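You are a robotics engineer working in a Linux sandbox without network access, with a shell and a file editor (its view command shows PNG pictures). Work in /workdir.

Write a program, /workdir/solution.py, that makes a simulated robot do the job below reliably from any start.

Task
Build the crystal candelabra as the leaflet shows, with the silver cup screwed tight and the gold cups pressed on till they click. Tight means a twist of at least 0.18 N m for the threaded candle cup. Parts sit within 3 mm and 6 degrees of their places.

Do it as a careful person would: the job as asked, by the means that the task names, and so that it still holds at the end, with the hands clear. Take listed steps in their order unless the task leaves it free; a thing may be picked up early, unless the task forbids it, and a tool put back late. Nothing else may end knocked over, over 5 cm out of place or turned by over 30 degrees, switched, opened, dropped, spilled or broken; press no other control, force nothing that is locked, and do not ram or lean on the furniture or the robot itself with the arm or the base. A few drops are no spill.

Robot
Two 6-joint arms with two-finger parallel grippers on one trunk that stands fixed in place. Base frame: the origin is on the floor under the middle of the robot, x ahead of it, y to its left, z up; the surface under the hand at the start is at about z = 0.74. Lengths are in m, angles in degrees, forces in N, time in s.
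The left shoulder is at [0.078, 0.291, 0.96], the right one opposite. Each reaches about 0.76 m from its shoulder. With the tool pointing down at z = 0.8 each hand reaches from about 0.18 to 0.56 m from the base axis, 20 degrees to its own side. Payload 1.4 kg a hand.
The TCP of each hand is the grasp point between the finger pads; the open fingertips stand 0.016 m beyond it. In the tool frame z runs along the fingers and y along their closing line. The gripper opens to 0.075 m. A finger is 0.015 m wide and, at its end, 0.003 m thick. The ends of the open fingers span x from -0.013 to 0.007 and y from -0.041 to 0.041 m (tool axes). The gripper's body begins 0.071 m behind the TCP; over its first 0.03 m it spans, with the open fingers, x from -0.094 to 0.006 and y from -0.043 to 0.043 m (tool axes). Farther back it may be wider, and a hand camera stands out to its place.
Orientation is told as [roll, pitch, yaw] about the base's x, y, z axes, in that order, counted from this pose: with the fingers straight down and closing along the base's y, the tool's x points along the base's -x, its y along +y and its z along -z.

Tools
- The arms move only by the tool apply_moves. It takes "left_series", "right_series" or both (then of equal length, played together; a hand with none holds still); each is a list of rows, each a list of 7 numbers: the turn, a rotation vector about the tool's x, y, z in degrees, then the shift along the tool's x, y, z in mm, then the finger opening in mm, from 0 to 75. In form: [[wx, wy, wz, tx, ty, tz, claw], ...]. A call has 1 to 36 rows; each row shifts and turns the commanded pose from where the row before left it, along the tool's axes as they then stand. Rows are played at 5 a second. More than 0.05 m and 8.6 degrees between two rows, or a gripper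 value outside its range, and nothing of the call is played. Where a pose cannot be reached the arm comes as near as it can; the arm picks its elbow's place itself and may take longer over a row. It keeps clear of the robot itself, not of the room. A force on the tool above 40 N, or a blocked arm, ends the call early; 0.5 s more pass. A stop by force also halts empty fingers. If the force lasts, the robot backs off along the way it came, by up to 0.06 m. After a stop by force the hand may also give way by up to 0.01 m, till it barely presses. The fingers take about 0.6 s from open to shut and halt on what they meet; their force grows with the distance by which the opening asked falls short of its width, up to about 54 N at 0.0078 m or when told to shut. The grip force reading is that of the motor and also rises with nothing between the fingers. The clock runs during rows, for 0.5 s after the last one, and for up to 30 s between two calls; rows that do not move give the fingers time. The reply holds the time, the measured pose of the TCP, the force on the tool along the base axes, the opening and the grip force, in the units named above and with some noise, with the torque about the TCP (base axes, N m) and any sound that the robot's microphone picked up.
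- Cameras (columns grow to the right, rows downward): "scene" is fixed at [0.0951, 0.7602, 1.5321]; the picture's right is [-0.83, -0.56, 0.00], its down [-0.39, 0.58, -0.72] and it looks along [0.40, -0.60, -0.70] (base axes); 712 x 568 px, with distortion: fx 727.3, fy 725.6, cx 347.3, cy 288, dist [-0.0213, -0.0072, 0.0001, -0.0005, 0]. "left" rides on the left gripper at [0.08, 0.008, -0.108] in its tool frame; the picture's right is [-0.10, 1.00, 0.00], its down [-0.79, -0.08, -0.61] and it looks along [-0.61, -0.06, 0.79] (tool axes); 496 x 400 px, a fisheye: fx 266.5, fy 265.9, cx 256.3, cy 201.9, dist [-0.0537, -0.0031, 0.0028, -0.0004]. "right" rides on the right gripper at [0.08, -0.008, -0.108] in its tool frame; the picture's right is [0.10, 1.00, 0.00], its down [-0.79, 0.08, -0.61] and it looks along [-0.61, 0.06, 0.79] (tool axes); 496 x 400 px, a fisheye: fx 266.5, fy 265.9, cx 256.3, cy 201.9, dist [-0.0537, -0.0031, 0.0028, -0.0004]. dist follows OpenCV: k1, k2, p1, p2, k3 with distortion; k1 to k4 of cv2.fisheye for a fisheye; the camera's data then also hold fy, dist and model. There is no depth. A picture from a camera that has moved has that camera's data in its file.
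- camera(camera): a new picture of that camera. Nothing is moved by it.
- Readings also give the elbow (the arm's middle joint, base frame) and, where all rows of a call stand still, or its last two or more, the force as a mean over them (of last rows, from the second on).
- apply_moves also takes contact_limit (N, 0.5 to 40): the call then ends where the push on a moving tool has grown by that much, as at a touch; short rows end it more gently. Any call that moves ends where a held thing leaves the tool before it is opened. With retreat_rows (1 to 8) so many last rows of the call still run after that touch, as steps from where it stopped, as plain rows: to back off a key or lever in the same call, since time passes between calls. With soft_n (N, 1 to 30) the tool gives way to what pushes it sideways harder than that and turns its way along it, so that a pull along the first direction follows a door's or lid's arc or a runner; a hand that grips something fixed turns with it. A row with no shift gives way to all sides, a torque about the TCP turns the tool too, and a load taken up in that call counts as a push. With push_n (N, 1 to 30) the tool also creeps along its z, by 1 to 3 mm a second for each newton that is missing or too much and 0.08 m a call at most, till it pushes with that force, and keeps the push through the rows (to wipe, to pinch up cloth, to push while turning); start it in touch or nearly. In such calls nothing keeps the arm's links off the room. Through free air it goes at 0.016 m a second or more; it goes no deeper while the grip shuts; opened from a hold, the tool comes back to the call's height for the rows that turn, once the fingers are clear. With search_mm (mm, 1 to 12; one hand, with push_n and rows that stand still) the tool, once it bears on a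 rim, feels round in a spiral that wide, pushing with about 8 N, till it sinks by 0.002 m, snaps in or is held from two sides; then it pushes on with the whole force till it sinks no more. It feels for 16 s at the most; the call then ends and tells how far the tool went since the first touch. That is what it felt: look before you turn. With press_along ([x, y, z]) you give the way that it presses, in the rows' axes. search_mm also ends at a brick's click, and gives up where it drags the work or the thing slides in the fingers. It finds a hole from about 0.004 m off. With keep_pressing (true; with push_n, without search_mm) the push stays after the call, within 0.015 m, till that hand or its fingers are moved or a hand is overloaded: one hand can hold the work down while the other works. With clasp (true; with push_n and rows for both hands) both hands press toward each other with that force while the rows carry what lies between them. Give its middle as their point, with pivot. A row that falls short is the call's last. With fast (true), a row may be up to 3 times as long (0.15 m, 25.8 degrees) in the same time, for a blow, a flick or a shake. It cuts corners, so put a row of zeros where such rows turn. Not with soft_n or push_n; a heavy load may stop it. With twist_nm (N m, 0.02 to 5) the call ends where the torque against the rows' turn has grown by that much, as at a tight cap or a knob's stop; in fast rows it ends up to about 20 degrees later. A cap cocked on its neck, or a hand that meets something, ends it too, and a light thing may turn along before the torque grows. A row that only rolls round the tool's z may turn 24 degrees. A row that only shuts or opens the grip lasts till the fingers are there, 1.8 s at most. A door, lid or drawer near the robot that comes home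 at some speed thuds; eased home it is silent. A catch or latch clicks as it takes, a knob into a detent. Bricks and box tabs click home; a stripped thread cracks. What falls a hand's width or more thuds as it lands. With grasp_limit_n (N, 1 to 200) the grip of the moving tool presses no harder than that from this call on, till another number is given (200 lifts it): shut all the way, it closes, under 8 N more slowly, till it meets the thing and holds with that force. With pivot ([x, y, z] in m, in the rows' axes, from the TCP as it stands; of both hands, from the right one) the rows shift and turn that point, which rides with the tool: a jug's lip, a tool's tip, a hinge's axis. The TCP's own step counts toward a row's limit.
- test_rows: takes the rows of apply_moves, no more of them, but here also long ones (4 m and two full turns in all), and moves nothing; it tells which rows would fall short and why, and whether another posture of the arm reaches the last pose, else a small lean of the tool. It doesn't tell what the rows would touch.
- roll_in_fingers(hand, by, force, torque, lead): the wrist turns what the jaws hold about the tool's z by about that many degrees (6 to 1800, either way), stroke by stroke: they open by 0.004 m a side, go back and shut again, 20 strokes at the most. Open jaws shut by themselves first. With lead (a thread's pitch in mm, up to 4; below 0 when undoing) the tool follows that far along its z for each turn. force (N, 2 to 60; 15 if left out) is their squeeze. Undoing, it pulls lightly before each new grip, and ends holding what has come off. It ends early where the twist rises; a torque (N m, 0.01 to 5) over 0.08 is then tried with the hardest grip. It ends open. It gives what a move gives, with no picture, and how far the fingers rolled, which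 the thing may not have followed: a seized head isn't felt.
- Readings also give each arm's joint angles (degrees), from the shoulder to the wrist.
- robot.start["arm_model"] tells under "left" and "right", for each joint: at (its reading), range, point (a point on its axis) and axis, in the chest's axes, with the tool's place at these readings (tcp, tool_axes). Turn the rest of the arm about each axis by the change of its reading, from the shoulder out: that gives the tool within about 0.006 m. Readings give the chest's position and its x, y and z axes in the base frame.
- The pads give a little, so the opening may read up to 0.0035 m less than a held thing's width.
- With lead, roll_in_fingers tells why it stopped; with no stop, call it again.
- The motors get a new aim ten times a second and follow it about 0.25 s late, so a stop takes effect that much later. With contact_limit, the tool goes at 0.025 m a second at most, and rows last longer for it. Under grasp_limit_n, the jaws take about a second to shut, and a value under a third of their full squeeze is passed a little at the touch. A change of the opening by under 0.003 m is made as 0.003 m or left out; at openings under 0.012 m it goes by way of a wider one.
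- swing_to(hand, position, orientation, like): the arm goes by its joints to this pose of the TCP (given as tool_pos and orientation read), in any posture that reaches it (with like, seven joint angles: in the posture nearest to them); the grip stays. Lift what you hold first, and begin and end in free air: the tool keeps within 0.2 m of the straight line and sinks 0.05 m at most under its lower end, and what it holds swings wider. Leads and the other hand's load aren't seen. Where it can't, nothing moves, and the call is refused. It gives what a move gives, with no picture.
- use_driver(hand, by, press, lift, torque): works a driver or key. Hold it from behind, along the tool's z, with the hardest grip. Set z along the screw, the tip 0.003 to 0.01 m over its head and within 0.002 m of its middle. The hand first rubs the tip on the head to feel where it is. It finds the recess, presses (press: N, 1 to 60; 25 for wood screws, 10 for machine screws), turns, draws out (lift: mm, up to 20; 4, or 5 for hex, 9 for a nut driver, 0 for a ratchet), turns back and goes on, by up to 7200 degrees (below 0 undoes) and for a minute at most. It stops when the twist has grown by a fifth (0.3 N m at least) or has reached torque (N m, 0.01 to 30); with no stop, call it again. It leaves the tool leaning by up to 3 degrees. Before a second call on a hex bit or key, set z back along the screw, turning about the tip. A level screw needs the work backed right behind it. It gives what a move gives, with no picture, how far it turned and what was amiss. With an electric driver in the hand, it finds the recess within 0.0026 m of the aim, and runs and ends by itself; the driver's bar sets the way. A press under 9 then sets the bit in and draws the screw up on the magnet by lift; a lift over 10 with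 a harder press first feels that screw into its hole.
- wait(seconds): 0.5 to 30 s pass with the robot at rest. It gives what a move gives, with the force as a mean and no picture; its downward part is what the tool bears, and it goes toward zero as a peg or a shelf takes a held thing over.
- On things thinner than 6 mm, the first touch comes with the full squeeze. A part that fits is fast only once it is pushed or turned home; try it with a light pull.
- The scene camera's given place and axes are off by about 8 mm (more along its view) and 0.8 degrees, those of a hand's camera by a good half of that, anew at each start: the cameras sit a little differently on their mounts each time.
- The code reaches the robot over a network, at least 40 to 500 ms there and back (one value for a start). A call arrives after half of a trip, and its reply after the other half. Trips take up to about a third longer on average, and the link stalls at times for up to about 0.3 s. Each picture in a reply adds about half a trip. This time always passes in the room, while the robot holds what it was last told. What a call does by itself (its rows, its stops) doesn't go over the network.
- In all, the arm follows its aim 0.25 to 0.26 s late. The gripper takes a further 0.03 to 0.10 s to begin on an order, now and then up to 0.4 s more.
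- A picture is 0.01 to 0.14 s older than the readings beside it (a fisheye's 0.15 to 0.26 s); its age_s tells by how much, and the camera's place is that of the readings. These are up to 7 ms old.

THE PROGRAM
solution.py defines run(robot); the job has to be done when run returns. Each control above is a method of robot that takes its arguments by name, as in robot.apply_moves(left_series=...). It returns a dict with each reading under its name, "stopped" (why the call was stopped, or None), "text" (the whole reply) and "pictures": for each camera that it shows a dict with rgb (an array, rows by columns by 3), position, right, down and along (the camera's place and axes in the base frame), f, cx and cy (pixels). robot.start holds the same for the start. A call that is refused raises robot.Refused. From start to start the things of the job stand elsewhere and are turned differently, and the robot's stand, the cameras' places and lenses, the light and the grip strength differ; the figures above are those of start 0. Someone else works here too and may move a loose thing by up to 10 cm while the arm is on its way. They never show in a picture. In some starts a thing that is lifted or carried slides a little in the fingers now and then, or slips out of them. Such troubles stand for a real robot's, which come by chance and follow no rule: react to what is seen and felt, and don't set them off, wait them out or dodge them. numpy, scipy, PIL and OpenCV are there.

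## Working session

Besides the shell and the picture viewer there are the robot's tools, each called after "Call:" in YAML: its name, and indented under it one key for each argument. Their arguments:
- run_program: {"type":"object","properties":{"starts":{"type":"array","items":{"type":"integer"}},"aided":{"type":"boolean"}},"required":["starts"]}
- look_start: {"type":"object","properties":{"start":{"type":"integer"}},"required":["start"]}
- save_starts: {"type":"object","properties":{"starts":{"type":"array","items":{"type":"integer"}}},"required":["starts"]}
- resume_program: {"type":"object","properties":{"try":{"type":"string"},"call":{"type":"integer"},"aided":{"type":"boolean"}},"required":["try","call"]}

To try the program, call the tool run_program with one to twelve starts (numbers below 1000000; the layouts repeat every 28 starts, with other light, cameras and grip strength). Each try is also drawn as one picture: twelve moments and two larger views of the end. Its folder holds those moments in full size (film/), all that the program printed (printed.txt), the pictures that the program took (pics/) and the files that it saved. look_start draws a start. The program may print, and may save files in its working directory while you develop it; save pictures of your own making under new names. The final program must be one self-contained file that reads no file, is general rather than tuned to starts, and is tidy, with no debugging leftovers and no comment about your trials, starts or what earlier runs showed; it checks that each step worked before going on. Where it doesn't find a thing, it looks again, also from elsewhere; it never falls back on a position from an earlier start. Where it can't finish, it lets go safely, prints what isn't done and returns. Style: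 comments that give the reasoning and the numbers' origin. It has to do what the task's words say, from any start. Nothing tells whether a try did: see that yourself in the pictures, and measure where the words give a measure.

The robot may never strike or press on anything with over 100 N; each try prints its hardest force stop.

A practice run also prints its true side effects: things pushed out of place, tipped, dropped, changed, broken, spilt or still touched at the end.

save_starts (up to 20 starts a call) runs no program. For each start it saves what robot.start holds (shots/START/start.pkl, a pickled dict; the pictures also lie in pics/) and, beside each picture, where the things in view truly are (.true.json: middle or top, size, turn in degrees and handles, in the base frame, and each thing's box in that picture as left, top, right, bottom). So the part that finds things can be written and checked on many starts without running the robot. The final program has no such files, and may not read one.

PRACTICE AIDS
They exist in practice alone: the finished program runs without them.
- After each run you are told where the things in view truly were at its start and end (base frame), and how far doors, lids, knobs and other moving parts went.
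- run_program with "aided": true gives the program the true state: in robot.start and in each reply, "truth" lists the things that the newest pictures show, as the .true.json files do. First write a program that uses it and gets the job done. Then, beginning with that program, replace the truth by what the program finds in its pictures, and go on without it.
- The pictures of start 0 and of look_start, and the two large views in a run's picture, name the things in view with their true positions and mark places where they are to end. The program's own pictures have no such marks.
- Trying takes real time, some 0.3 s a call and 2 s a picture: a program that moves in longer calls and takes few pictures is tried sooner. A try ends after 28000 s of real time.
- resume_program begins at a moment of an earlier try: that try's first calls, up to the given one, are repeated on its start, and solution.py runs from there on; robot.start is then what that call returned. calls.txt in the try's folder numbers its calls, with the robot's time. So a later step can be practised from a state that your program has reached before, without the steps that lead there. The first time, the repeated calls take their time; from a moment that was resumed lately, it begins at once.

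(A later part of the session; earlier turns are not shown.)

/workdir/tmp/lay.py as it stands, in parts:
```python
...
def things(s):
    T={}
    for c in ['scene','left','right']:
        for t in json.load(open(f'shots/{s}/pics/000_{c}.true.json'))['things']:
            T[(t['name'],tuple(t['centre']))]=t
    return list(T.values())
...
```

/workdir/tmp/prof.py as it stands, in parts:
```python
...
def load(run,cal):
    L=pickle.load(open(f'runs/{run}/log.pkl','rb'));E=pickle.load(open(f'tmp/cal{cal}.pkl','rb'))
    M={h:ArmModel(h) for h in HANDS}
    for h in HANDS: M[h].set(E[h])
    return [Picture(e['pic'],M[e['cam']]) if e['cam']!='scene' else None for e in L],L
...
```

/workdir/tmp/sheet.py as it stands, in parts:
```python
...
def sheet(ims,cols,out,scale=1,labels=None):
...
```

```bash
cd /workdir && cat src/x_base.py tmp/lib.py tmp/prof.py tmp/sheet.py tmp/lay.py; cat tmp/e3.py tmp/e2.py
```

```text
import math, pickle
import numpy as np, cv2
from scipy.spatial.transform import Rotation as Rot
SIDE={'left':1.0,'right':-1.0}
def rx(a): c,s=math.cos(a),math.sin(a); return np.array([[1,0,0],[0,c,-s],[0,s,c]])
def ry(a): c,s=math.cos(a),math.sin(a); return np.array([[c,0,s],[0,1,0],[-s,0,c]])
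def rz(a): c,s=math.cos(a),math.sin(a); return np.array([[c,-s,0],[s,c,0],[0,0,1]])
def rv(w): return cv2.Rodrigues(np.asarray(w,float))[0]
def lg(R): return Rot.from_matrix(R).as_rotvec()
DOWN=np.diag([-1.,1,-1])
rad=math.radians
def ori(r,p,y): return rz(rad(y))@ry(rad(p))@rx(rad(r))@DOWN
T0=np.array([[0,0,1.],[0,1,0],[-1,0,0]])
LO=np.radians([-148,-88,-88,-88,-88,-118]); HI=np.radians([148,118,85,88,88,118])
def joints(hand,j):
    s=SIDE[hand]
    return np.radians([-s*j[0],j[1],j[3]-90,j[4],s*(j[5]-90),-s*j[6]])
def fk(hand,q):
    p=np.array([.06,.3*SIDE[hand],.96]);R=rz(q[0])
    p=p+R@[.02,0,0];R=R@ry(q[1]);p=p+R@[0,0,.264];R=R@ry(q[2]);p=p+R@[.245,0,.06]
    R=R@ry(q[3]);p=p+R@[.074,0,0];R=R@rz(q[4])@rx(q[5]);p=p+R@[.1663,0,-.044]
    return R@T0,p
def ik(hand,R,p):
    W=p-R@[.044,0,.1663]-[.06,.3*SIDE[hand],.96]
    a=math.atan2(W[1],W[0]);L=rz(-a)@R@T0.T
    e=math.asin(np.clip(L[1,0],-1,1));pt=math.atan2(-L[2,0],L[0,0]);f=math.atan2(-L[1,2],L[1,1])
    x=math.hypot(W[0],W[1])-.02-.074*math.cos(pt);z=W[2]+.074*math.sin(pt)
    l1,l2=.264,math.hypot(.245,.06);d=math.hypot(x,z)
    if not abs(l1-l2)<d<l1+l2: return None
    b=math.atan2(x,z)-math.acos((l1*l1+d*d-l2*l2)/(2*l1*d))
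    c=math.pi-math.acos((l1*l1+l2*l2-d*d)/(2*l1*l2))-math.atan2(.245,.06)
    return np.array([a,b,c,pt-b-c,e,f])
def ok(q,m=2): return q is not None and (q>LO+rad(m)).all() and (q<HI-rad(m)).all()
class Arm:
    def __init__(s,bot,hand):
        s.bot,s.hand=bot,hand;s.grip=75.;s.sync()
    def read(s):
        r=s.bot.last
        return ori(*r[s.hand+'_orientation']),np.array(r[s.hand+'_tool_pos'])
    def q(s): return joints(s.hand,s.bot.last[s.hand+'_joint angles'])
    def sync(s): s.R,s.p=s.read()
    def rows(s,poses):
        out=[]
        for R,p in poses:
            w=lg(s.R.T@R);t=s.R.T@(p-s.p)
            out.append([*np.degrees(w),*(t*1000),s.grip]);s.R,s.p=R,p
        return [[float(v) for v in r] for r in out]
    def play(s,poses,**kw):
        for i in range(0,len(poses),36):
            r=s.bot.call('apply_moves',**{s.hand+'_series':s.rows(poses[i:i+36])},**kw)
            if r['stopped']: print('stopped',r['stopped']);s.sync();break
        return r
    def line(s,R,p,step=.03,hold=1,**kw):
        p=np.array(p,float);w=lg(s.R.T@R)
        n=max(1,math.ceil(np.linalg.norm(p-s.p)/step),math.ceil(np.linalg.norm(w)/rad(8)))
        return s.play([(s.R@rv(w*k/n),s.p+(p-s.p)*k/n) for k in range(1,n+1)]+[(R,p)]*hold,**kw)
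    def jmove(s,R,p,hold=2):
        q1=ik(s.hand,R,np.array(p,float))
        if not ok(q1): print('unreach',s.hand,p,None if q1 is None else np.degrees(q1).round());return None
        q0=ik(s.hand,s.R,s.p)
        for n in range(1,200):
            P=[fk(s.hand,q0+(q1-q0)*k/n) for k in range(n+1)]
            if all(np.linalg.norm(a[1]-b[1])<.04 and np.linalg.norm(lg(a[0].T@b[0]))<rad(8) for a,b in zip(P,P[1:])):break
        return s.play(P[1:]+[P[-1]]*hold)
    def claw(s,g,**kw):
        s.grip=g;return s.play([(s.R,s.p)],**kw)
class Bot:
    def __init__(s,robot):
        s.robot=robot;s.last=robot.start;s.log=[];s.arm={h:Arm(s,h) for h in SIDE}
    def call(s,name,**kw):
        r=getattr(s.robot,name)(**kw)
        if 't' in r: s.last=r
        return r
    def shot(s,cam,tag=''):
        r=s.robot.camera(camera=cam);p=r['pictures'][cam]
        s.log.append(dict(tag=tag,cam=cam,pic=p,read={k:v for k,v in s.last.items() if k not in('pictures','text')},truth=r.get('truth')))
        return p
    def save(s): pickle.dump(s.log,open('log.pkl','wb'))
import glob,pickle,sys,time
sys.path.insert(0,'/workdir/tmp')
from sheet import sheet
for _f in sorted(glob.glob('/workdir/src/[0-9]*.py')): exec(compile(open(_f).read(),_f,'exec'))
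np.set_printoptions(precision=2,suppress=True,linewidth=170)
import sys;sys.path.insert(0,'tmp')
from lib import *
def load(run,cal):
    L=pickle.load(open(f'runs/{run}/log.pkl','rb'));E=pickle.load(open(f'tmp/cal{cal}.pkl','rb'))
    M={h:ArmModel(h) for h in HANDS}
    for h in HANDS: M[h].set(E[h])
    return [Picture(e['pic'],M[e['cam']]) if e['cam']!='scene' else None for e in L],L
def slab(p,o,ax,ru,rv,px=10,side=None,gain=1):
    o=np.array(o,float);ax=unit(np.array(ax,float));u=unit(np.cross(ax,p.camera.p-o)) if side is None else np.array(side,float)
    a=np.arange(ru[0],ru[1],1/px);b=np.arange(rv[1],rv[0],-1/px)
    m=p.project(o+a[None,:,None]*u*MM+b[:,None,None]*ax*MM).astype('f4');im=cv2.remap(p.rgb,m[...,0],m[...,1],cv2.INTER_CUBIC)
    im=np.clip(im*float(gain),0,255).astype('u1');st=5 if px>=8 else 10
    for v in range(-200,200,st):
        c=int(round((v-ru[0])*px));r=int(round((rv[1]-v)*px))
        if 0<=c<im.shape[1]: im[::6,c]=(255,0,0);cv2.putText(im,str(v),(c+1,im.shape[0]-4),0,.38,(0,255,255))
        if 0<=r<im.shape[0]: im[r,::6]=(255,0,0);cv2.putText(im,str(v),(1,r-2),0,.38,(0,255,255))
    return im
import sys,pickle,cv2,numpy as np
def sheet(ims,cols,out,scale=1,labels=None):
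    ims=[cv2.resize(i,None,fx=scale,fy=scale,interpolation=cv2.INTER_CUBIC) if scale!=1 else i.copy() for i in ims]
    h=max(i.shape[0] for i in ims);w=max(i.shape[1] for i in ims)
    rows=(len(ims)+cols-1)//cols;G=np.zeros((rows*h,cols*w,3),np.uint8)
    for k,i in enumerate(ims):
        i=np.ascontiguousarray(i)
        if labels: cv2.putText(i,str(labels[k]),(4,16),0,.5,(0,255,0),1,cv2.LINE_AA)
        G[k//cols*h:k//cols*h+i.shape[0],k%cols*w:k%cols*w+i.shape[1]]=i
    cv2.imwrite(out,G[:,:,::-1])
if __name__=='__main__':
    L=pickle.load(open(sys.argv[1]+'/log.pkl','rb'));idx=eval(sys.argv[2])
    sheet([L[i]['pic']['rgb'] for i in idx],int(sys.argv[3]),'tmp/a.png',float(sys.argv[4]) if len(sys.argv)>4 else 1,[f"{i} {L[i]['tag']}" for i in idx])
import json,pickle,numpy as np,collections
def things(s):
    T={}
    for c in ['scene','left','right']:
        for t in json.load(open(f'shots/{s}/pics/000_{c}.true.json'))['things']:
            T[(t['name'],tuple(t['centre']))]=t
    return list(T.values())
if __name__=='__main__':
  by=collections.defaultdict(list)
  for s in range(28):
    T=things(s)
    d=pickle.load(open(f'shots/{s}/start.pkl','rb'))
    g=lambda n:[t for t in T if t['name']==n]
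    print(s,len(T),'foot',[(t['centre'],t['yaw']) for t in g('candelabra foot')],'arm',[(t['centre'][:2],t['yaw']) for t in g('cross arm')],'cam',np.round(d['pictures']['scene']['position'],2),round(d['pictures']['scene']['f']),d['pictures']['scene']['rgb'].shape[:2],round(d['pictures']['left']['f']),d['pictures']['left']['rgb'].shape[:2],d['pictures']['left']['model'],d['chest position'])
    for t in T: by[t['name']].append(t['centre']+[t['tilt']]+t['size'])
  for n,v in by.items():
    v=np.array(v);print(n,len(v),v.min(0),v.max(0))
def run(robot):
    b=Bot(robot);rng=np.random.default_rng(1)
    truth=robot.start['truth']
    tall=[np.array(t['centre'][:2]) for t in truth if t['name'] in('candelabra foot','taper candle')]
    def safe(h,q):
        R,p=fk(h,q)
        for loc in ([0,0,.02],[.08,0,-.108],[-.09,0,-.07],[0,.06,-.05],[0,-.06,-.05],[-.044,0,-.2]):
            x=p+R@loc
            if x[2]<.84 or x[0]>.66: return False
            if x[2]<.95 and min(np.linalg.norm(x[:2]-t) for t in tall)<.09: return False
        return p[1]*SIDE[h]>-.1 and p[1]*SIDE[h]<.55 and p[0]>.25
    for h in SIDE:
        a=b.arm[h];a.jmove(ori(0,-20,20*SIDE[h]),[.33,.5*SIDE[h],1.0])
    for h in SIDE:
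        a=b.arm[h];n=0;q0=ik(h,a.R,a.p);first=None
        while n<44:
            p=np.array([rng.uniform(.28,.6),SIDE[h]*rng.uniform(-.08,.45),rng.uniform(.85,1.05)])
            base=math.degrees(math.atan2(p[1]-.3*SIDE[h],p[0]-.06))
            R=ori(0,-rng.uniform(-5,65),base+rng.uniform(-50,50))@rz(rad(rng.uniform(-35,35)))
            if n>=36: R,p=first[0 if n%2 else n-35]
            q=ik(h,R,p)
            if not ok(q,3): continue
            cam=p+R@[.08,0,-.108];al=R@[-.61,0,.79];to=np.array([.6,0,.78])-cam
            if al@to/np.linalg.norm(to)<math.cos(rad(45)): continue
            if not all(safe(h,q0+(q-q0)*k/10) for k in range(1,11)):
                if n>=36: n+=1
                continue
            first=(first or [])+[(R,p)]
            a.jmove(R,p);b.shot(h,'cal');q0=q;n+=1
        a.jmove(ori(0,-20,20*SIDE[h]),[.33,.5*SIDE[h],1.0])
    b.shot('scene','park')
    b.save()
def run(robot):
    b=Bot(robot);L,Rr=b.arm['left'],b.arm['right']
    def go(a,o,p,tag):
        r=a.jmove(ori(*o),p)
        if r is None: return
        R,pp=a.read();print(tag,len(b.log),(pp-p).round(4),np.degrees(lg(R@ori(*o).T)).round(1),(fk(a.hand,a.q())[1]-pp).round(4),r['stopped'])
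        b.shot(a.hand,tag)
    go(Rr,(0,0,0),[.3,-.45,.96],'park')
    go(L,(0,0,0),[.40,.275,.83],'arm')
    go(L,(0,0,0),[.42,.17,.82],'armend')
    go(L,(0,-40,-10),[.40,.17,.81],'armend2')
    go(L,(0,-40,0),[.40,.275,.81],'arm2')
    go(L,(0,0,0),[.505,.294,.80],'drop')
    go(L,(0,0,0),[.505,.294,.765],'drop')
    go(L,(0,0,0),[.5,.4,.9],'up')
    go(L,(0,0,0),[.494,.473,.795],'ball')
    go(L,(0,-20,0),[.45,.2,.97],'up')
    go(L,(0,-30,-20),[.593,.098,.945],'rod')
    go(L,(0,-60,-20),[.58,.103,.935],'rod')
    go(L,(0,-60,0),[.66,.2,.97],'leaf')
    go(L,(0,-40,0),[.70,.17,.93],'leaf')
    go(L,(0,-40,0),[.70,.17,.88],'leaf')
    go(L,(0,-40,0),[.66,.2,.99],'leaf')
    go(L,(0,-20,0),[.35,.4,.97],'park')
    go(Rr,(0,0,0),[.32,-.28,.9],'cup')
    go(Rr,(0,0,0),[.33,-.25,.80],'cup')
    go(Rr,(0,0,0),[.44,-.25,.80],'cup')
    go(Rr,(0,0,20),[.405,-.082,.79],'dish')
    go(Rr,(0,0,20),[.503,-.009,.80],'ring')
    go(Rr,(0,-30,20),[.58,-.03,.81],'cup')
    go(Rr,(0,-30,20),[.58,-.05,.95],'up')
    go(Rr,(0,-40,10),[.70,-.05,.95],'leaf')
    go(Rr,(0,-40,10),[.69,-.03,.88],'leaf')
    go(Rr,(0,-30,20),[.58,-.1,.95],'up')
    go(Rr,(0,-30,0),[.575,-.263,.89],'candle')
    for g in (50,30,15,0):
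        Rr.claw(g);b.shot('right','grip')
    b.save()
```

View /workdir/start0/pics/000_scene.png

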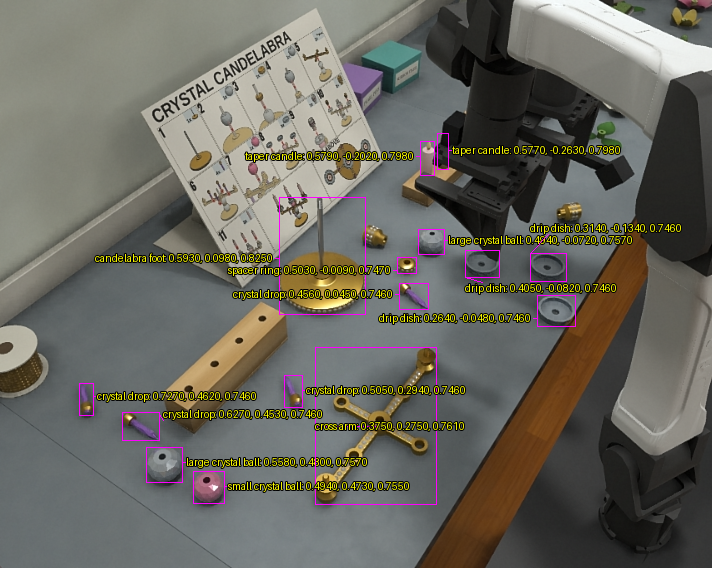

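```bash
cd /workdir && python3 tmp/sheet.py runs/004_start0 'range(0,16)' 4 && python3 -c "
import sys;sys.path.insert(0,'tmp')
from lay import *
for t in things(0): print(t)
" && cat runs/004_start0/printed.txt | tail -30
```

```text
{'name': 'candelabra foot', 'centre': [0.593, 0.098, 0.825], 'size': [0.132, 0.132, 0.17], 'yaw': 177.0, 'tilt': 0, 'foot_top_z': [0.74, 0.91]}
{'name': 'large crystal ball', 'centre': [0.558, 0.48, 0.757], 'size': [0.042, 0.04, 0.034], 'yaw': 179.0, 'tilt': 0, 'foot_top_z': [0.74, 0.774], 'box': [474, 247, 489, 266]}
{'name': 'spacer ring', 'centre': [0.503, -0.009, 0.747], 'size': [0.028, 0.027, 0.014], 'yaw': 154.0, 'tilt': 0, 'foot_top_z': [0.74, 0.754], 'box': [310, 211, 325, 229]}
{'name': 'large crystal ball', 'centre': [0.494, -0.072, 0.757], 'size': [0.042, 0.04, 0.034], 'yaw': -54.0, 'tilt': 0, 'foot_top_z': [0.74, 0.774], 'box': [269, 202, 297, 229]}
{'name': 'cross arm', 'centre': [0.375, 0.275, 0.761], 'size': [0.266, 0.141, 0.042], 'yaw': -90.0, 'tilt': 0, 'foot_top_z': [0.74, 0.782], 'box': [421, 137, 509, 215]}
{'name': 'small crystal ball', 'centre': [0.494, 0.473, 0.755], 'size': [0.036, 0.034, 0.03], 'yaw': 12.0, 'tilt': 0, 'foot_top_z': [0.74, 0.77], 'box': [486, 230, 499, 246]}
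{'name': 'drip dish', 'centre': [0.405, -0.082, 0.746], 'size': [0.054, 0.054, 0.012], 'yaw': 130.0, 'tilt': 0, 'foot_top_z': [0.74, 0.752], 'box': [267, 142, 308, 179]}
{'name': 'drip dish', 'centre': [0.264, -0.048, 0.746], 'size': [0.054, 0.054, 0.012], 'yaw': -59.0, 'tilt': 0, 'foot_top_z': [0.74, 0.752], 'box': [309, 42, 360, 91]}
{'name': 'drip dish', 'centre': [0.314, -0.134, 0.746], 'size': [0.054, 0.054, 0.012], 'yaw': -173.0, 'tilt': 0, 'foot_top_z': [0.74, 0.752], 'box': [234, 71, 281, 113]}
{'name': 'taper candle', 'centre': [0.579, -0.202, 0.798], 'size': [0.021, 0.021, 0.106], 'yaw': -92.0, 'tilt': 0, 'foot_top_z': [0.745, 0.851], 'box': [184, 241, 207, 287]}
{'name': 'taper candle', 'centre': [0.577, -0.263, 0.798], 'size': [0.021, 0.021, 0.106], 'yaw': -92.0, 'tilt': 0, 'foot_top_z': [0.745, 0.851]}
{'name': 'taper candle', 'centre': [0.574, -0.325, 0.798], 'size': [0.021, 0.021, 0.106], 'yaw': -92.0, 'tilt': 0, 'foot_top_z': [0.745, 0.851]}
{'name': 'crystal drop', 'centre': [0.505, 0.294, 0.746], 'size': [0.016, 0.016, 0.059], 'yaw': -125.0, 'tilt': 84, 'foot_top_z': [0.735, 0.757], 'box': [438, 225, 460, 241]}
{'name': 'crystal drop', 'centre': [0.456, 0.045, 0.746], 'size': [0.016, 0.016, 0.059], 'yaw': 74.0, 'tilt': 84, 'foot_top_z': [0.735, 0.757], 'box': [355, 185, 370, 206]}
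{'name': 'crystal drop', 'centre': [0.727, 0.462, 0.746], 'size': [0.016, 0.016, 0.059], 'yaw': -122.0, 'tilt': 84, 'foot_top_z': [0.735, 0.757], 'box': [435, 286, 453, 298]}
{'name': 'crystal drop', 'centre': [0.627, 0.453, 0.746], 'size': [0.016, 0.016, 0.059], 'yaw': 91.0, 'tilt': 84, 'foot_top_z': [0.735, 0.757]}
park 0 [-0.0012 -0.0004 -0.0002] [ 0.   0.3 -0.2] [0.0003 0.     0.0003] None
arm 1 [0.0003 0.0006 0.0009] [-0.   0.1  0.3] [ 0.0001 -0.      0.0001] None
armend 2 [0.0012 0.     0.0001] [-0.2 -0.2 -0.3] [0.0002 0.0002 0.0002] None
armend2 3 [-0.001  -0.0003 -0.0013] [-0.3  0.5  0.1] [0.0001 0.0001 0.    ] None
arm2 4 [-0.0007  0.0005 -0.0025] [-0.   0.5  0.2] [ 0.0003 -0.      0.0003] None
drop 5 [-0.0003  0.001   0.0008] [ 0.2 -0.3  0.2] [0.0001 0.0002 0.0002] None
drop 6 [0.     0.0015 0.0019] [ 0.2 -0.2  0.3] [ 0.     -0.0003  0.0004] None
unreach left [0.5, 0.4, 0.9] [ 12.  59. -55.  86.   0.  12.]
ball 7 [-0.0016  0.003   0.001 ] [ 0.4 -0.2  0.5] [-0.     -0.0001 -0.0003] None
up 8 [-0.0013  0.0008 -0.0001] [-0.1  0.4 -0.2] [-0.0003 -0.0001  0.0002] None
rod 9 [-0.0014  0.0017 -0.0013] [0.4 0.6 0.4] [-0.0004 -0.0001 -0.0003] None
rod 10 [ 0.0003  0.0008 -0.0008] [-0.2 -0.2  0.1] [-0.0001 -0.0004  0.0001] None
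leaf 11 [ 0.0002 -0.0005  0.0025] [-0.  -0.3 -0.3] [ 0.0002  0.0002 -0.0001] None
unreach left [0.7, 0.17, 0.93] None
unreach left [0.7, 0.17, 0.88] None
unreach left [0.66, 0.2, 0.99] None
park 12 [ 0.002   0.001  -0.0005] [ 0.5 -0.1  0.5] [-0.0001 -0.0001 -0.0005] None
cup 13 [-0.0007  0.0001  0.    ] [0.4 0.1 0.2] [ 0.0003 -0.0001  0.0001] None
cup 14 [-0.0003  0.0004  0.001 ] [0.5 0.  0.3] [-0.0001  0.     -0.0001] None
cup 15 [0.0003 0.0023 0.0002] [ 0.5 -0.4 -0.2] [0.0001 0.0003 0.0003] None
dish 16 [-0.0005  0.0017  0.0006] [ 0.3 -0.1  0.1] [-0.0001  0.0004  0.0003] None
unreach right [0.503, -0.009, 0.8] None
cup 17 [-0.0009  0.0009 -0.0003] [0.  0.1 0. ] [0.     0.0004 0.0002] None
unreach right [0.58, -0.05, 0.95] None
unreach right [0.7, -0.05, 0.95] None
unreach right [0.69, -0.03, 0.88] None
up 18 [ 0.0019  0.0015 -0.0003] [-0.2 -0.2 -0.3] [-0.0002 -0.0002  0.    ] None
candle 19 [-0.0016 -0.0008 -0.0018] [-0.1  0.6  0.6] [0.     0.0003 0.0002] None
```

View /workdir/tmp/a.png

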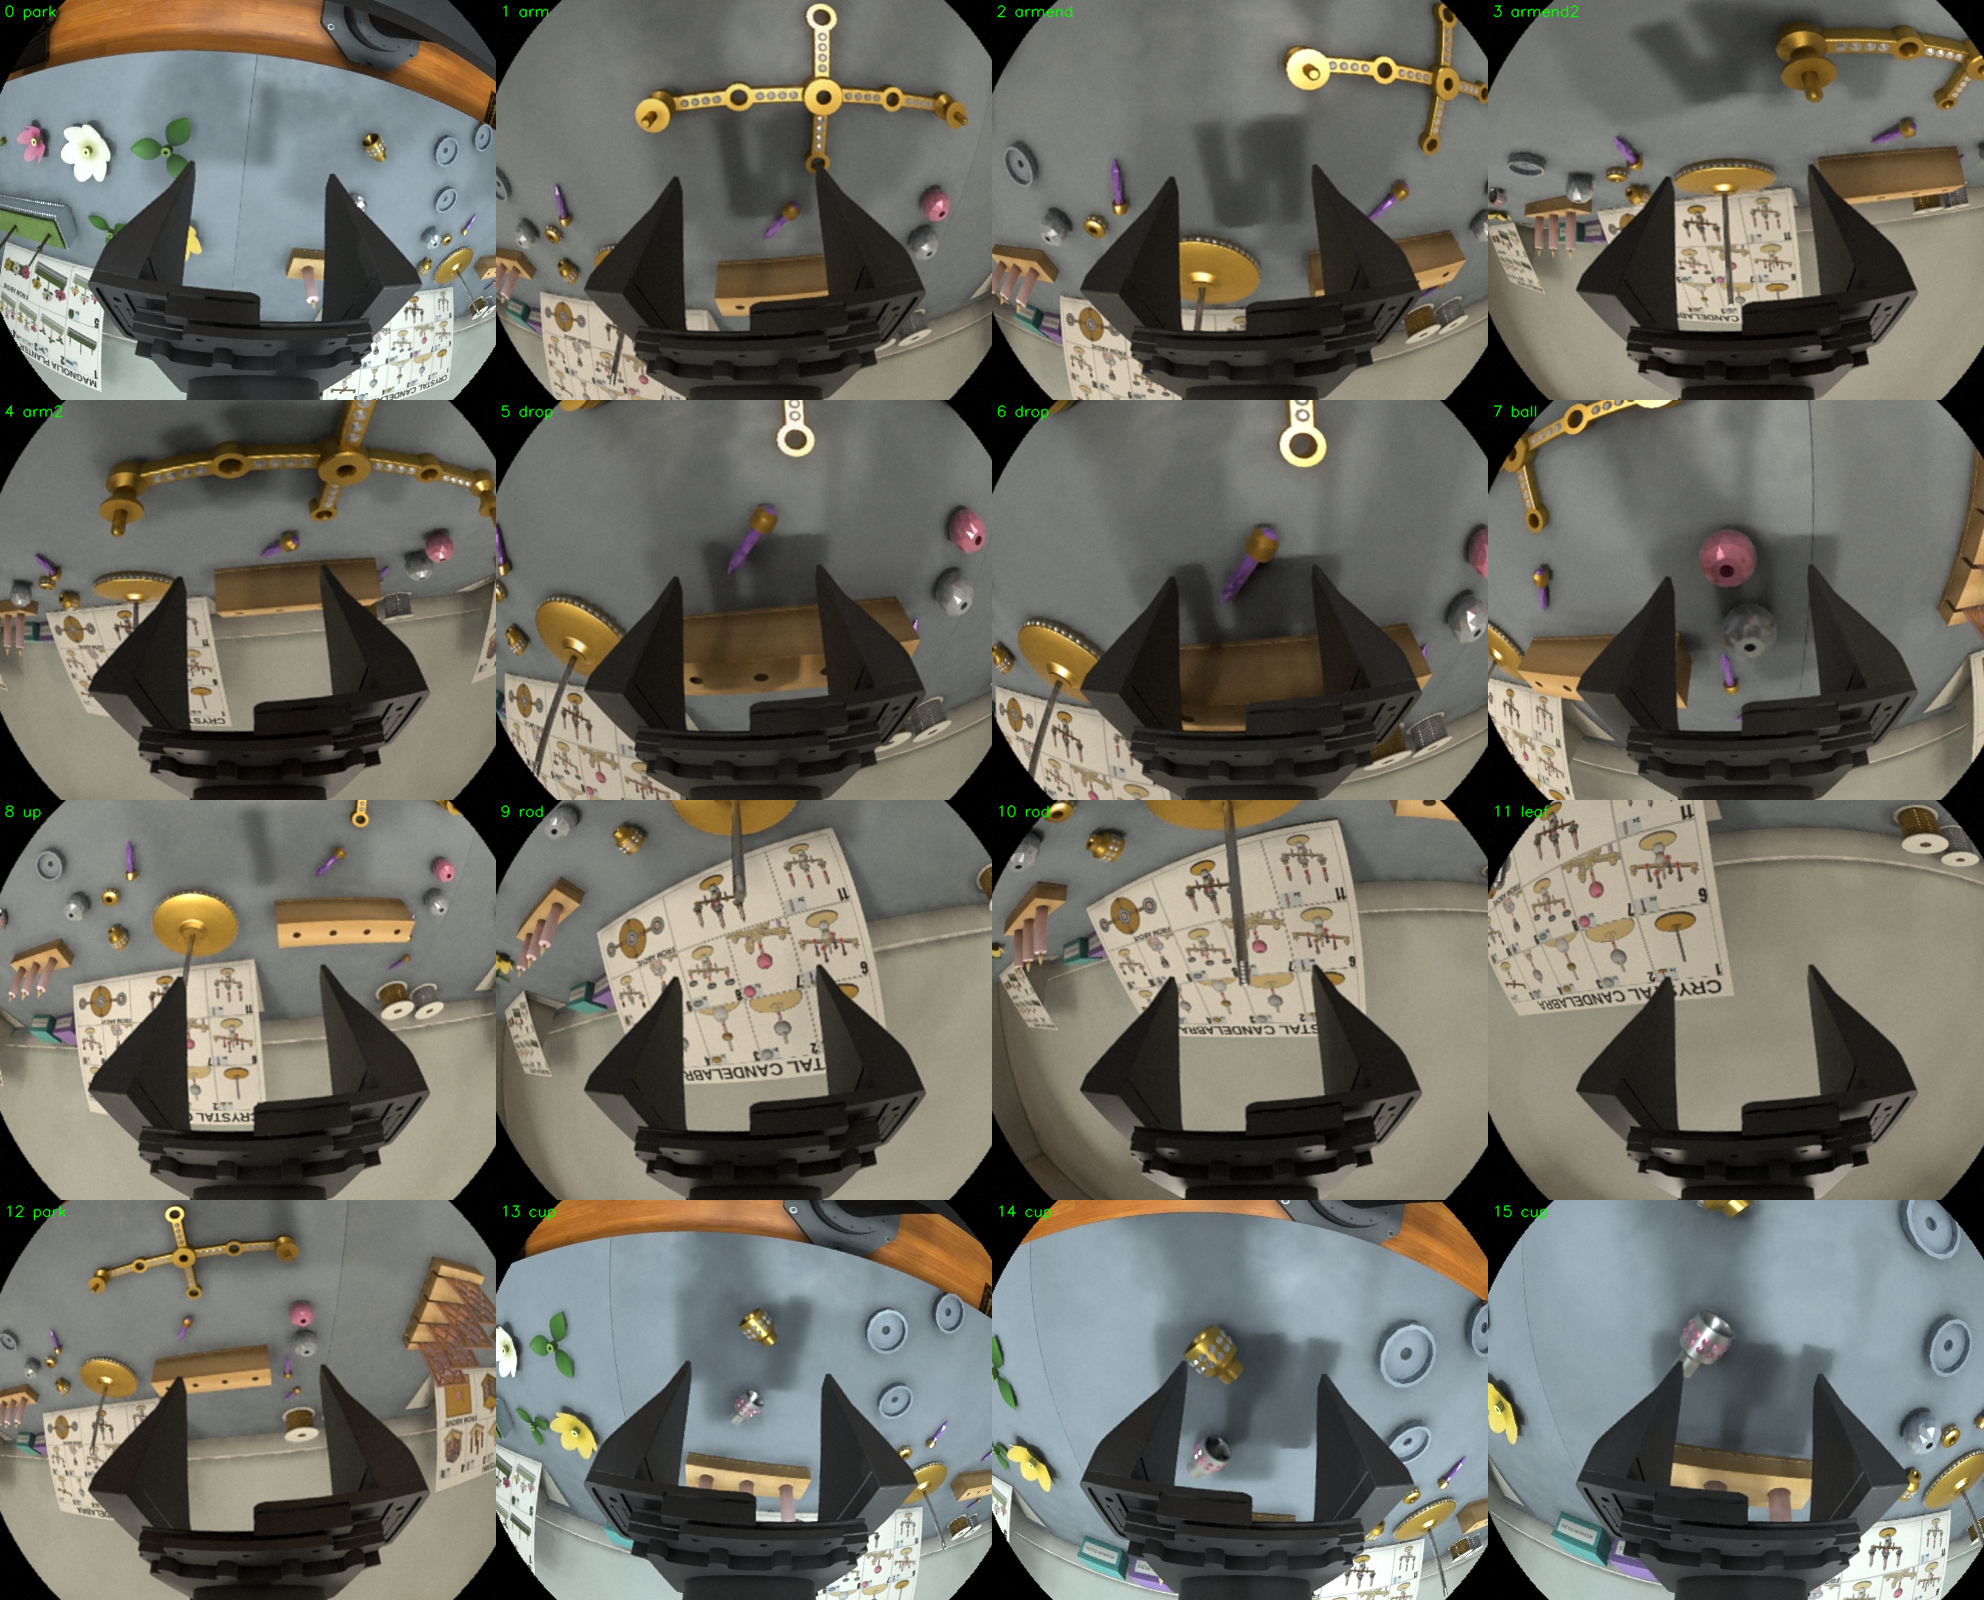

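```bash
cd /workdir && cat > tmp/t.py <<'EOF'
from prof import *
P,L=load('004_start0',0)
print([(i,e['tag']) for i,e in enumerate(L)])
ims=[]
def crop(i,c,r,k):
    im=P[i].rgb[max(0,c[1]-r):c[1]+r,max(0,c[0]-r):c[0]+r][::-1,::-1]
    return cv2.resize(np.clip(im*1.3,0,255).astype('u1'),(400,400),interpolation=cv2.INTER_CUBIC)
ims=[crop(14,(222,155),45,5),crop(15,(218,142),45,5),crop(14,(218,254),35,5),crop(14,(416,150),45,5),
crop(6,(260,165),50,4),crop(7,(240,158),45,4),crop(7,(262,232),45,4),crop(3,(325,66),50,4),crop(3,(236,180),60,4),crop(10,(252,160),35,4),crop(2,(104,226),25,4),crop(4,(340,62),50,4)]
sheet(ims,4,'tmp/a.png')
EOF
python3 tmp/t.py
```

```text
[(0, 'park'), (1, 'arm'), (2, 'armend'), (3, 'armend2'), (4, 'arm2'), (5, 'drop'), (6, 'drop'), (7, 'ball'), (8, 'up'), (9, 'rod'), (10, 'rod'), (11, 'leaf'), (12, 'park'), (13, 'cup'), (14, 'cup'), (15, 'cup'), (16, 'dish'), (17, 'cup'), (18, 'up'), (19, 'candle'), (20, 'grip'), (21, 'grip'), (22, 'grip'), (23, 'grip')]
```

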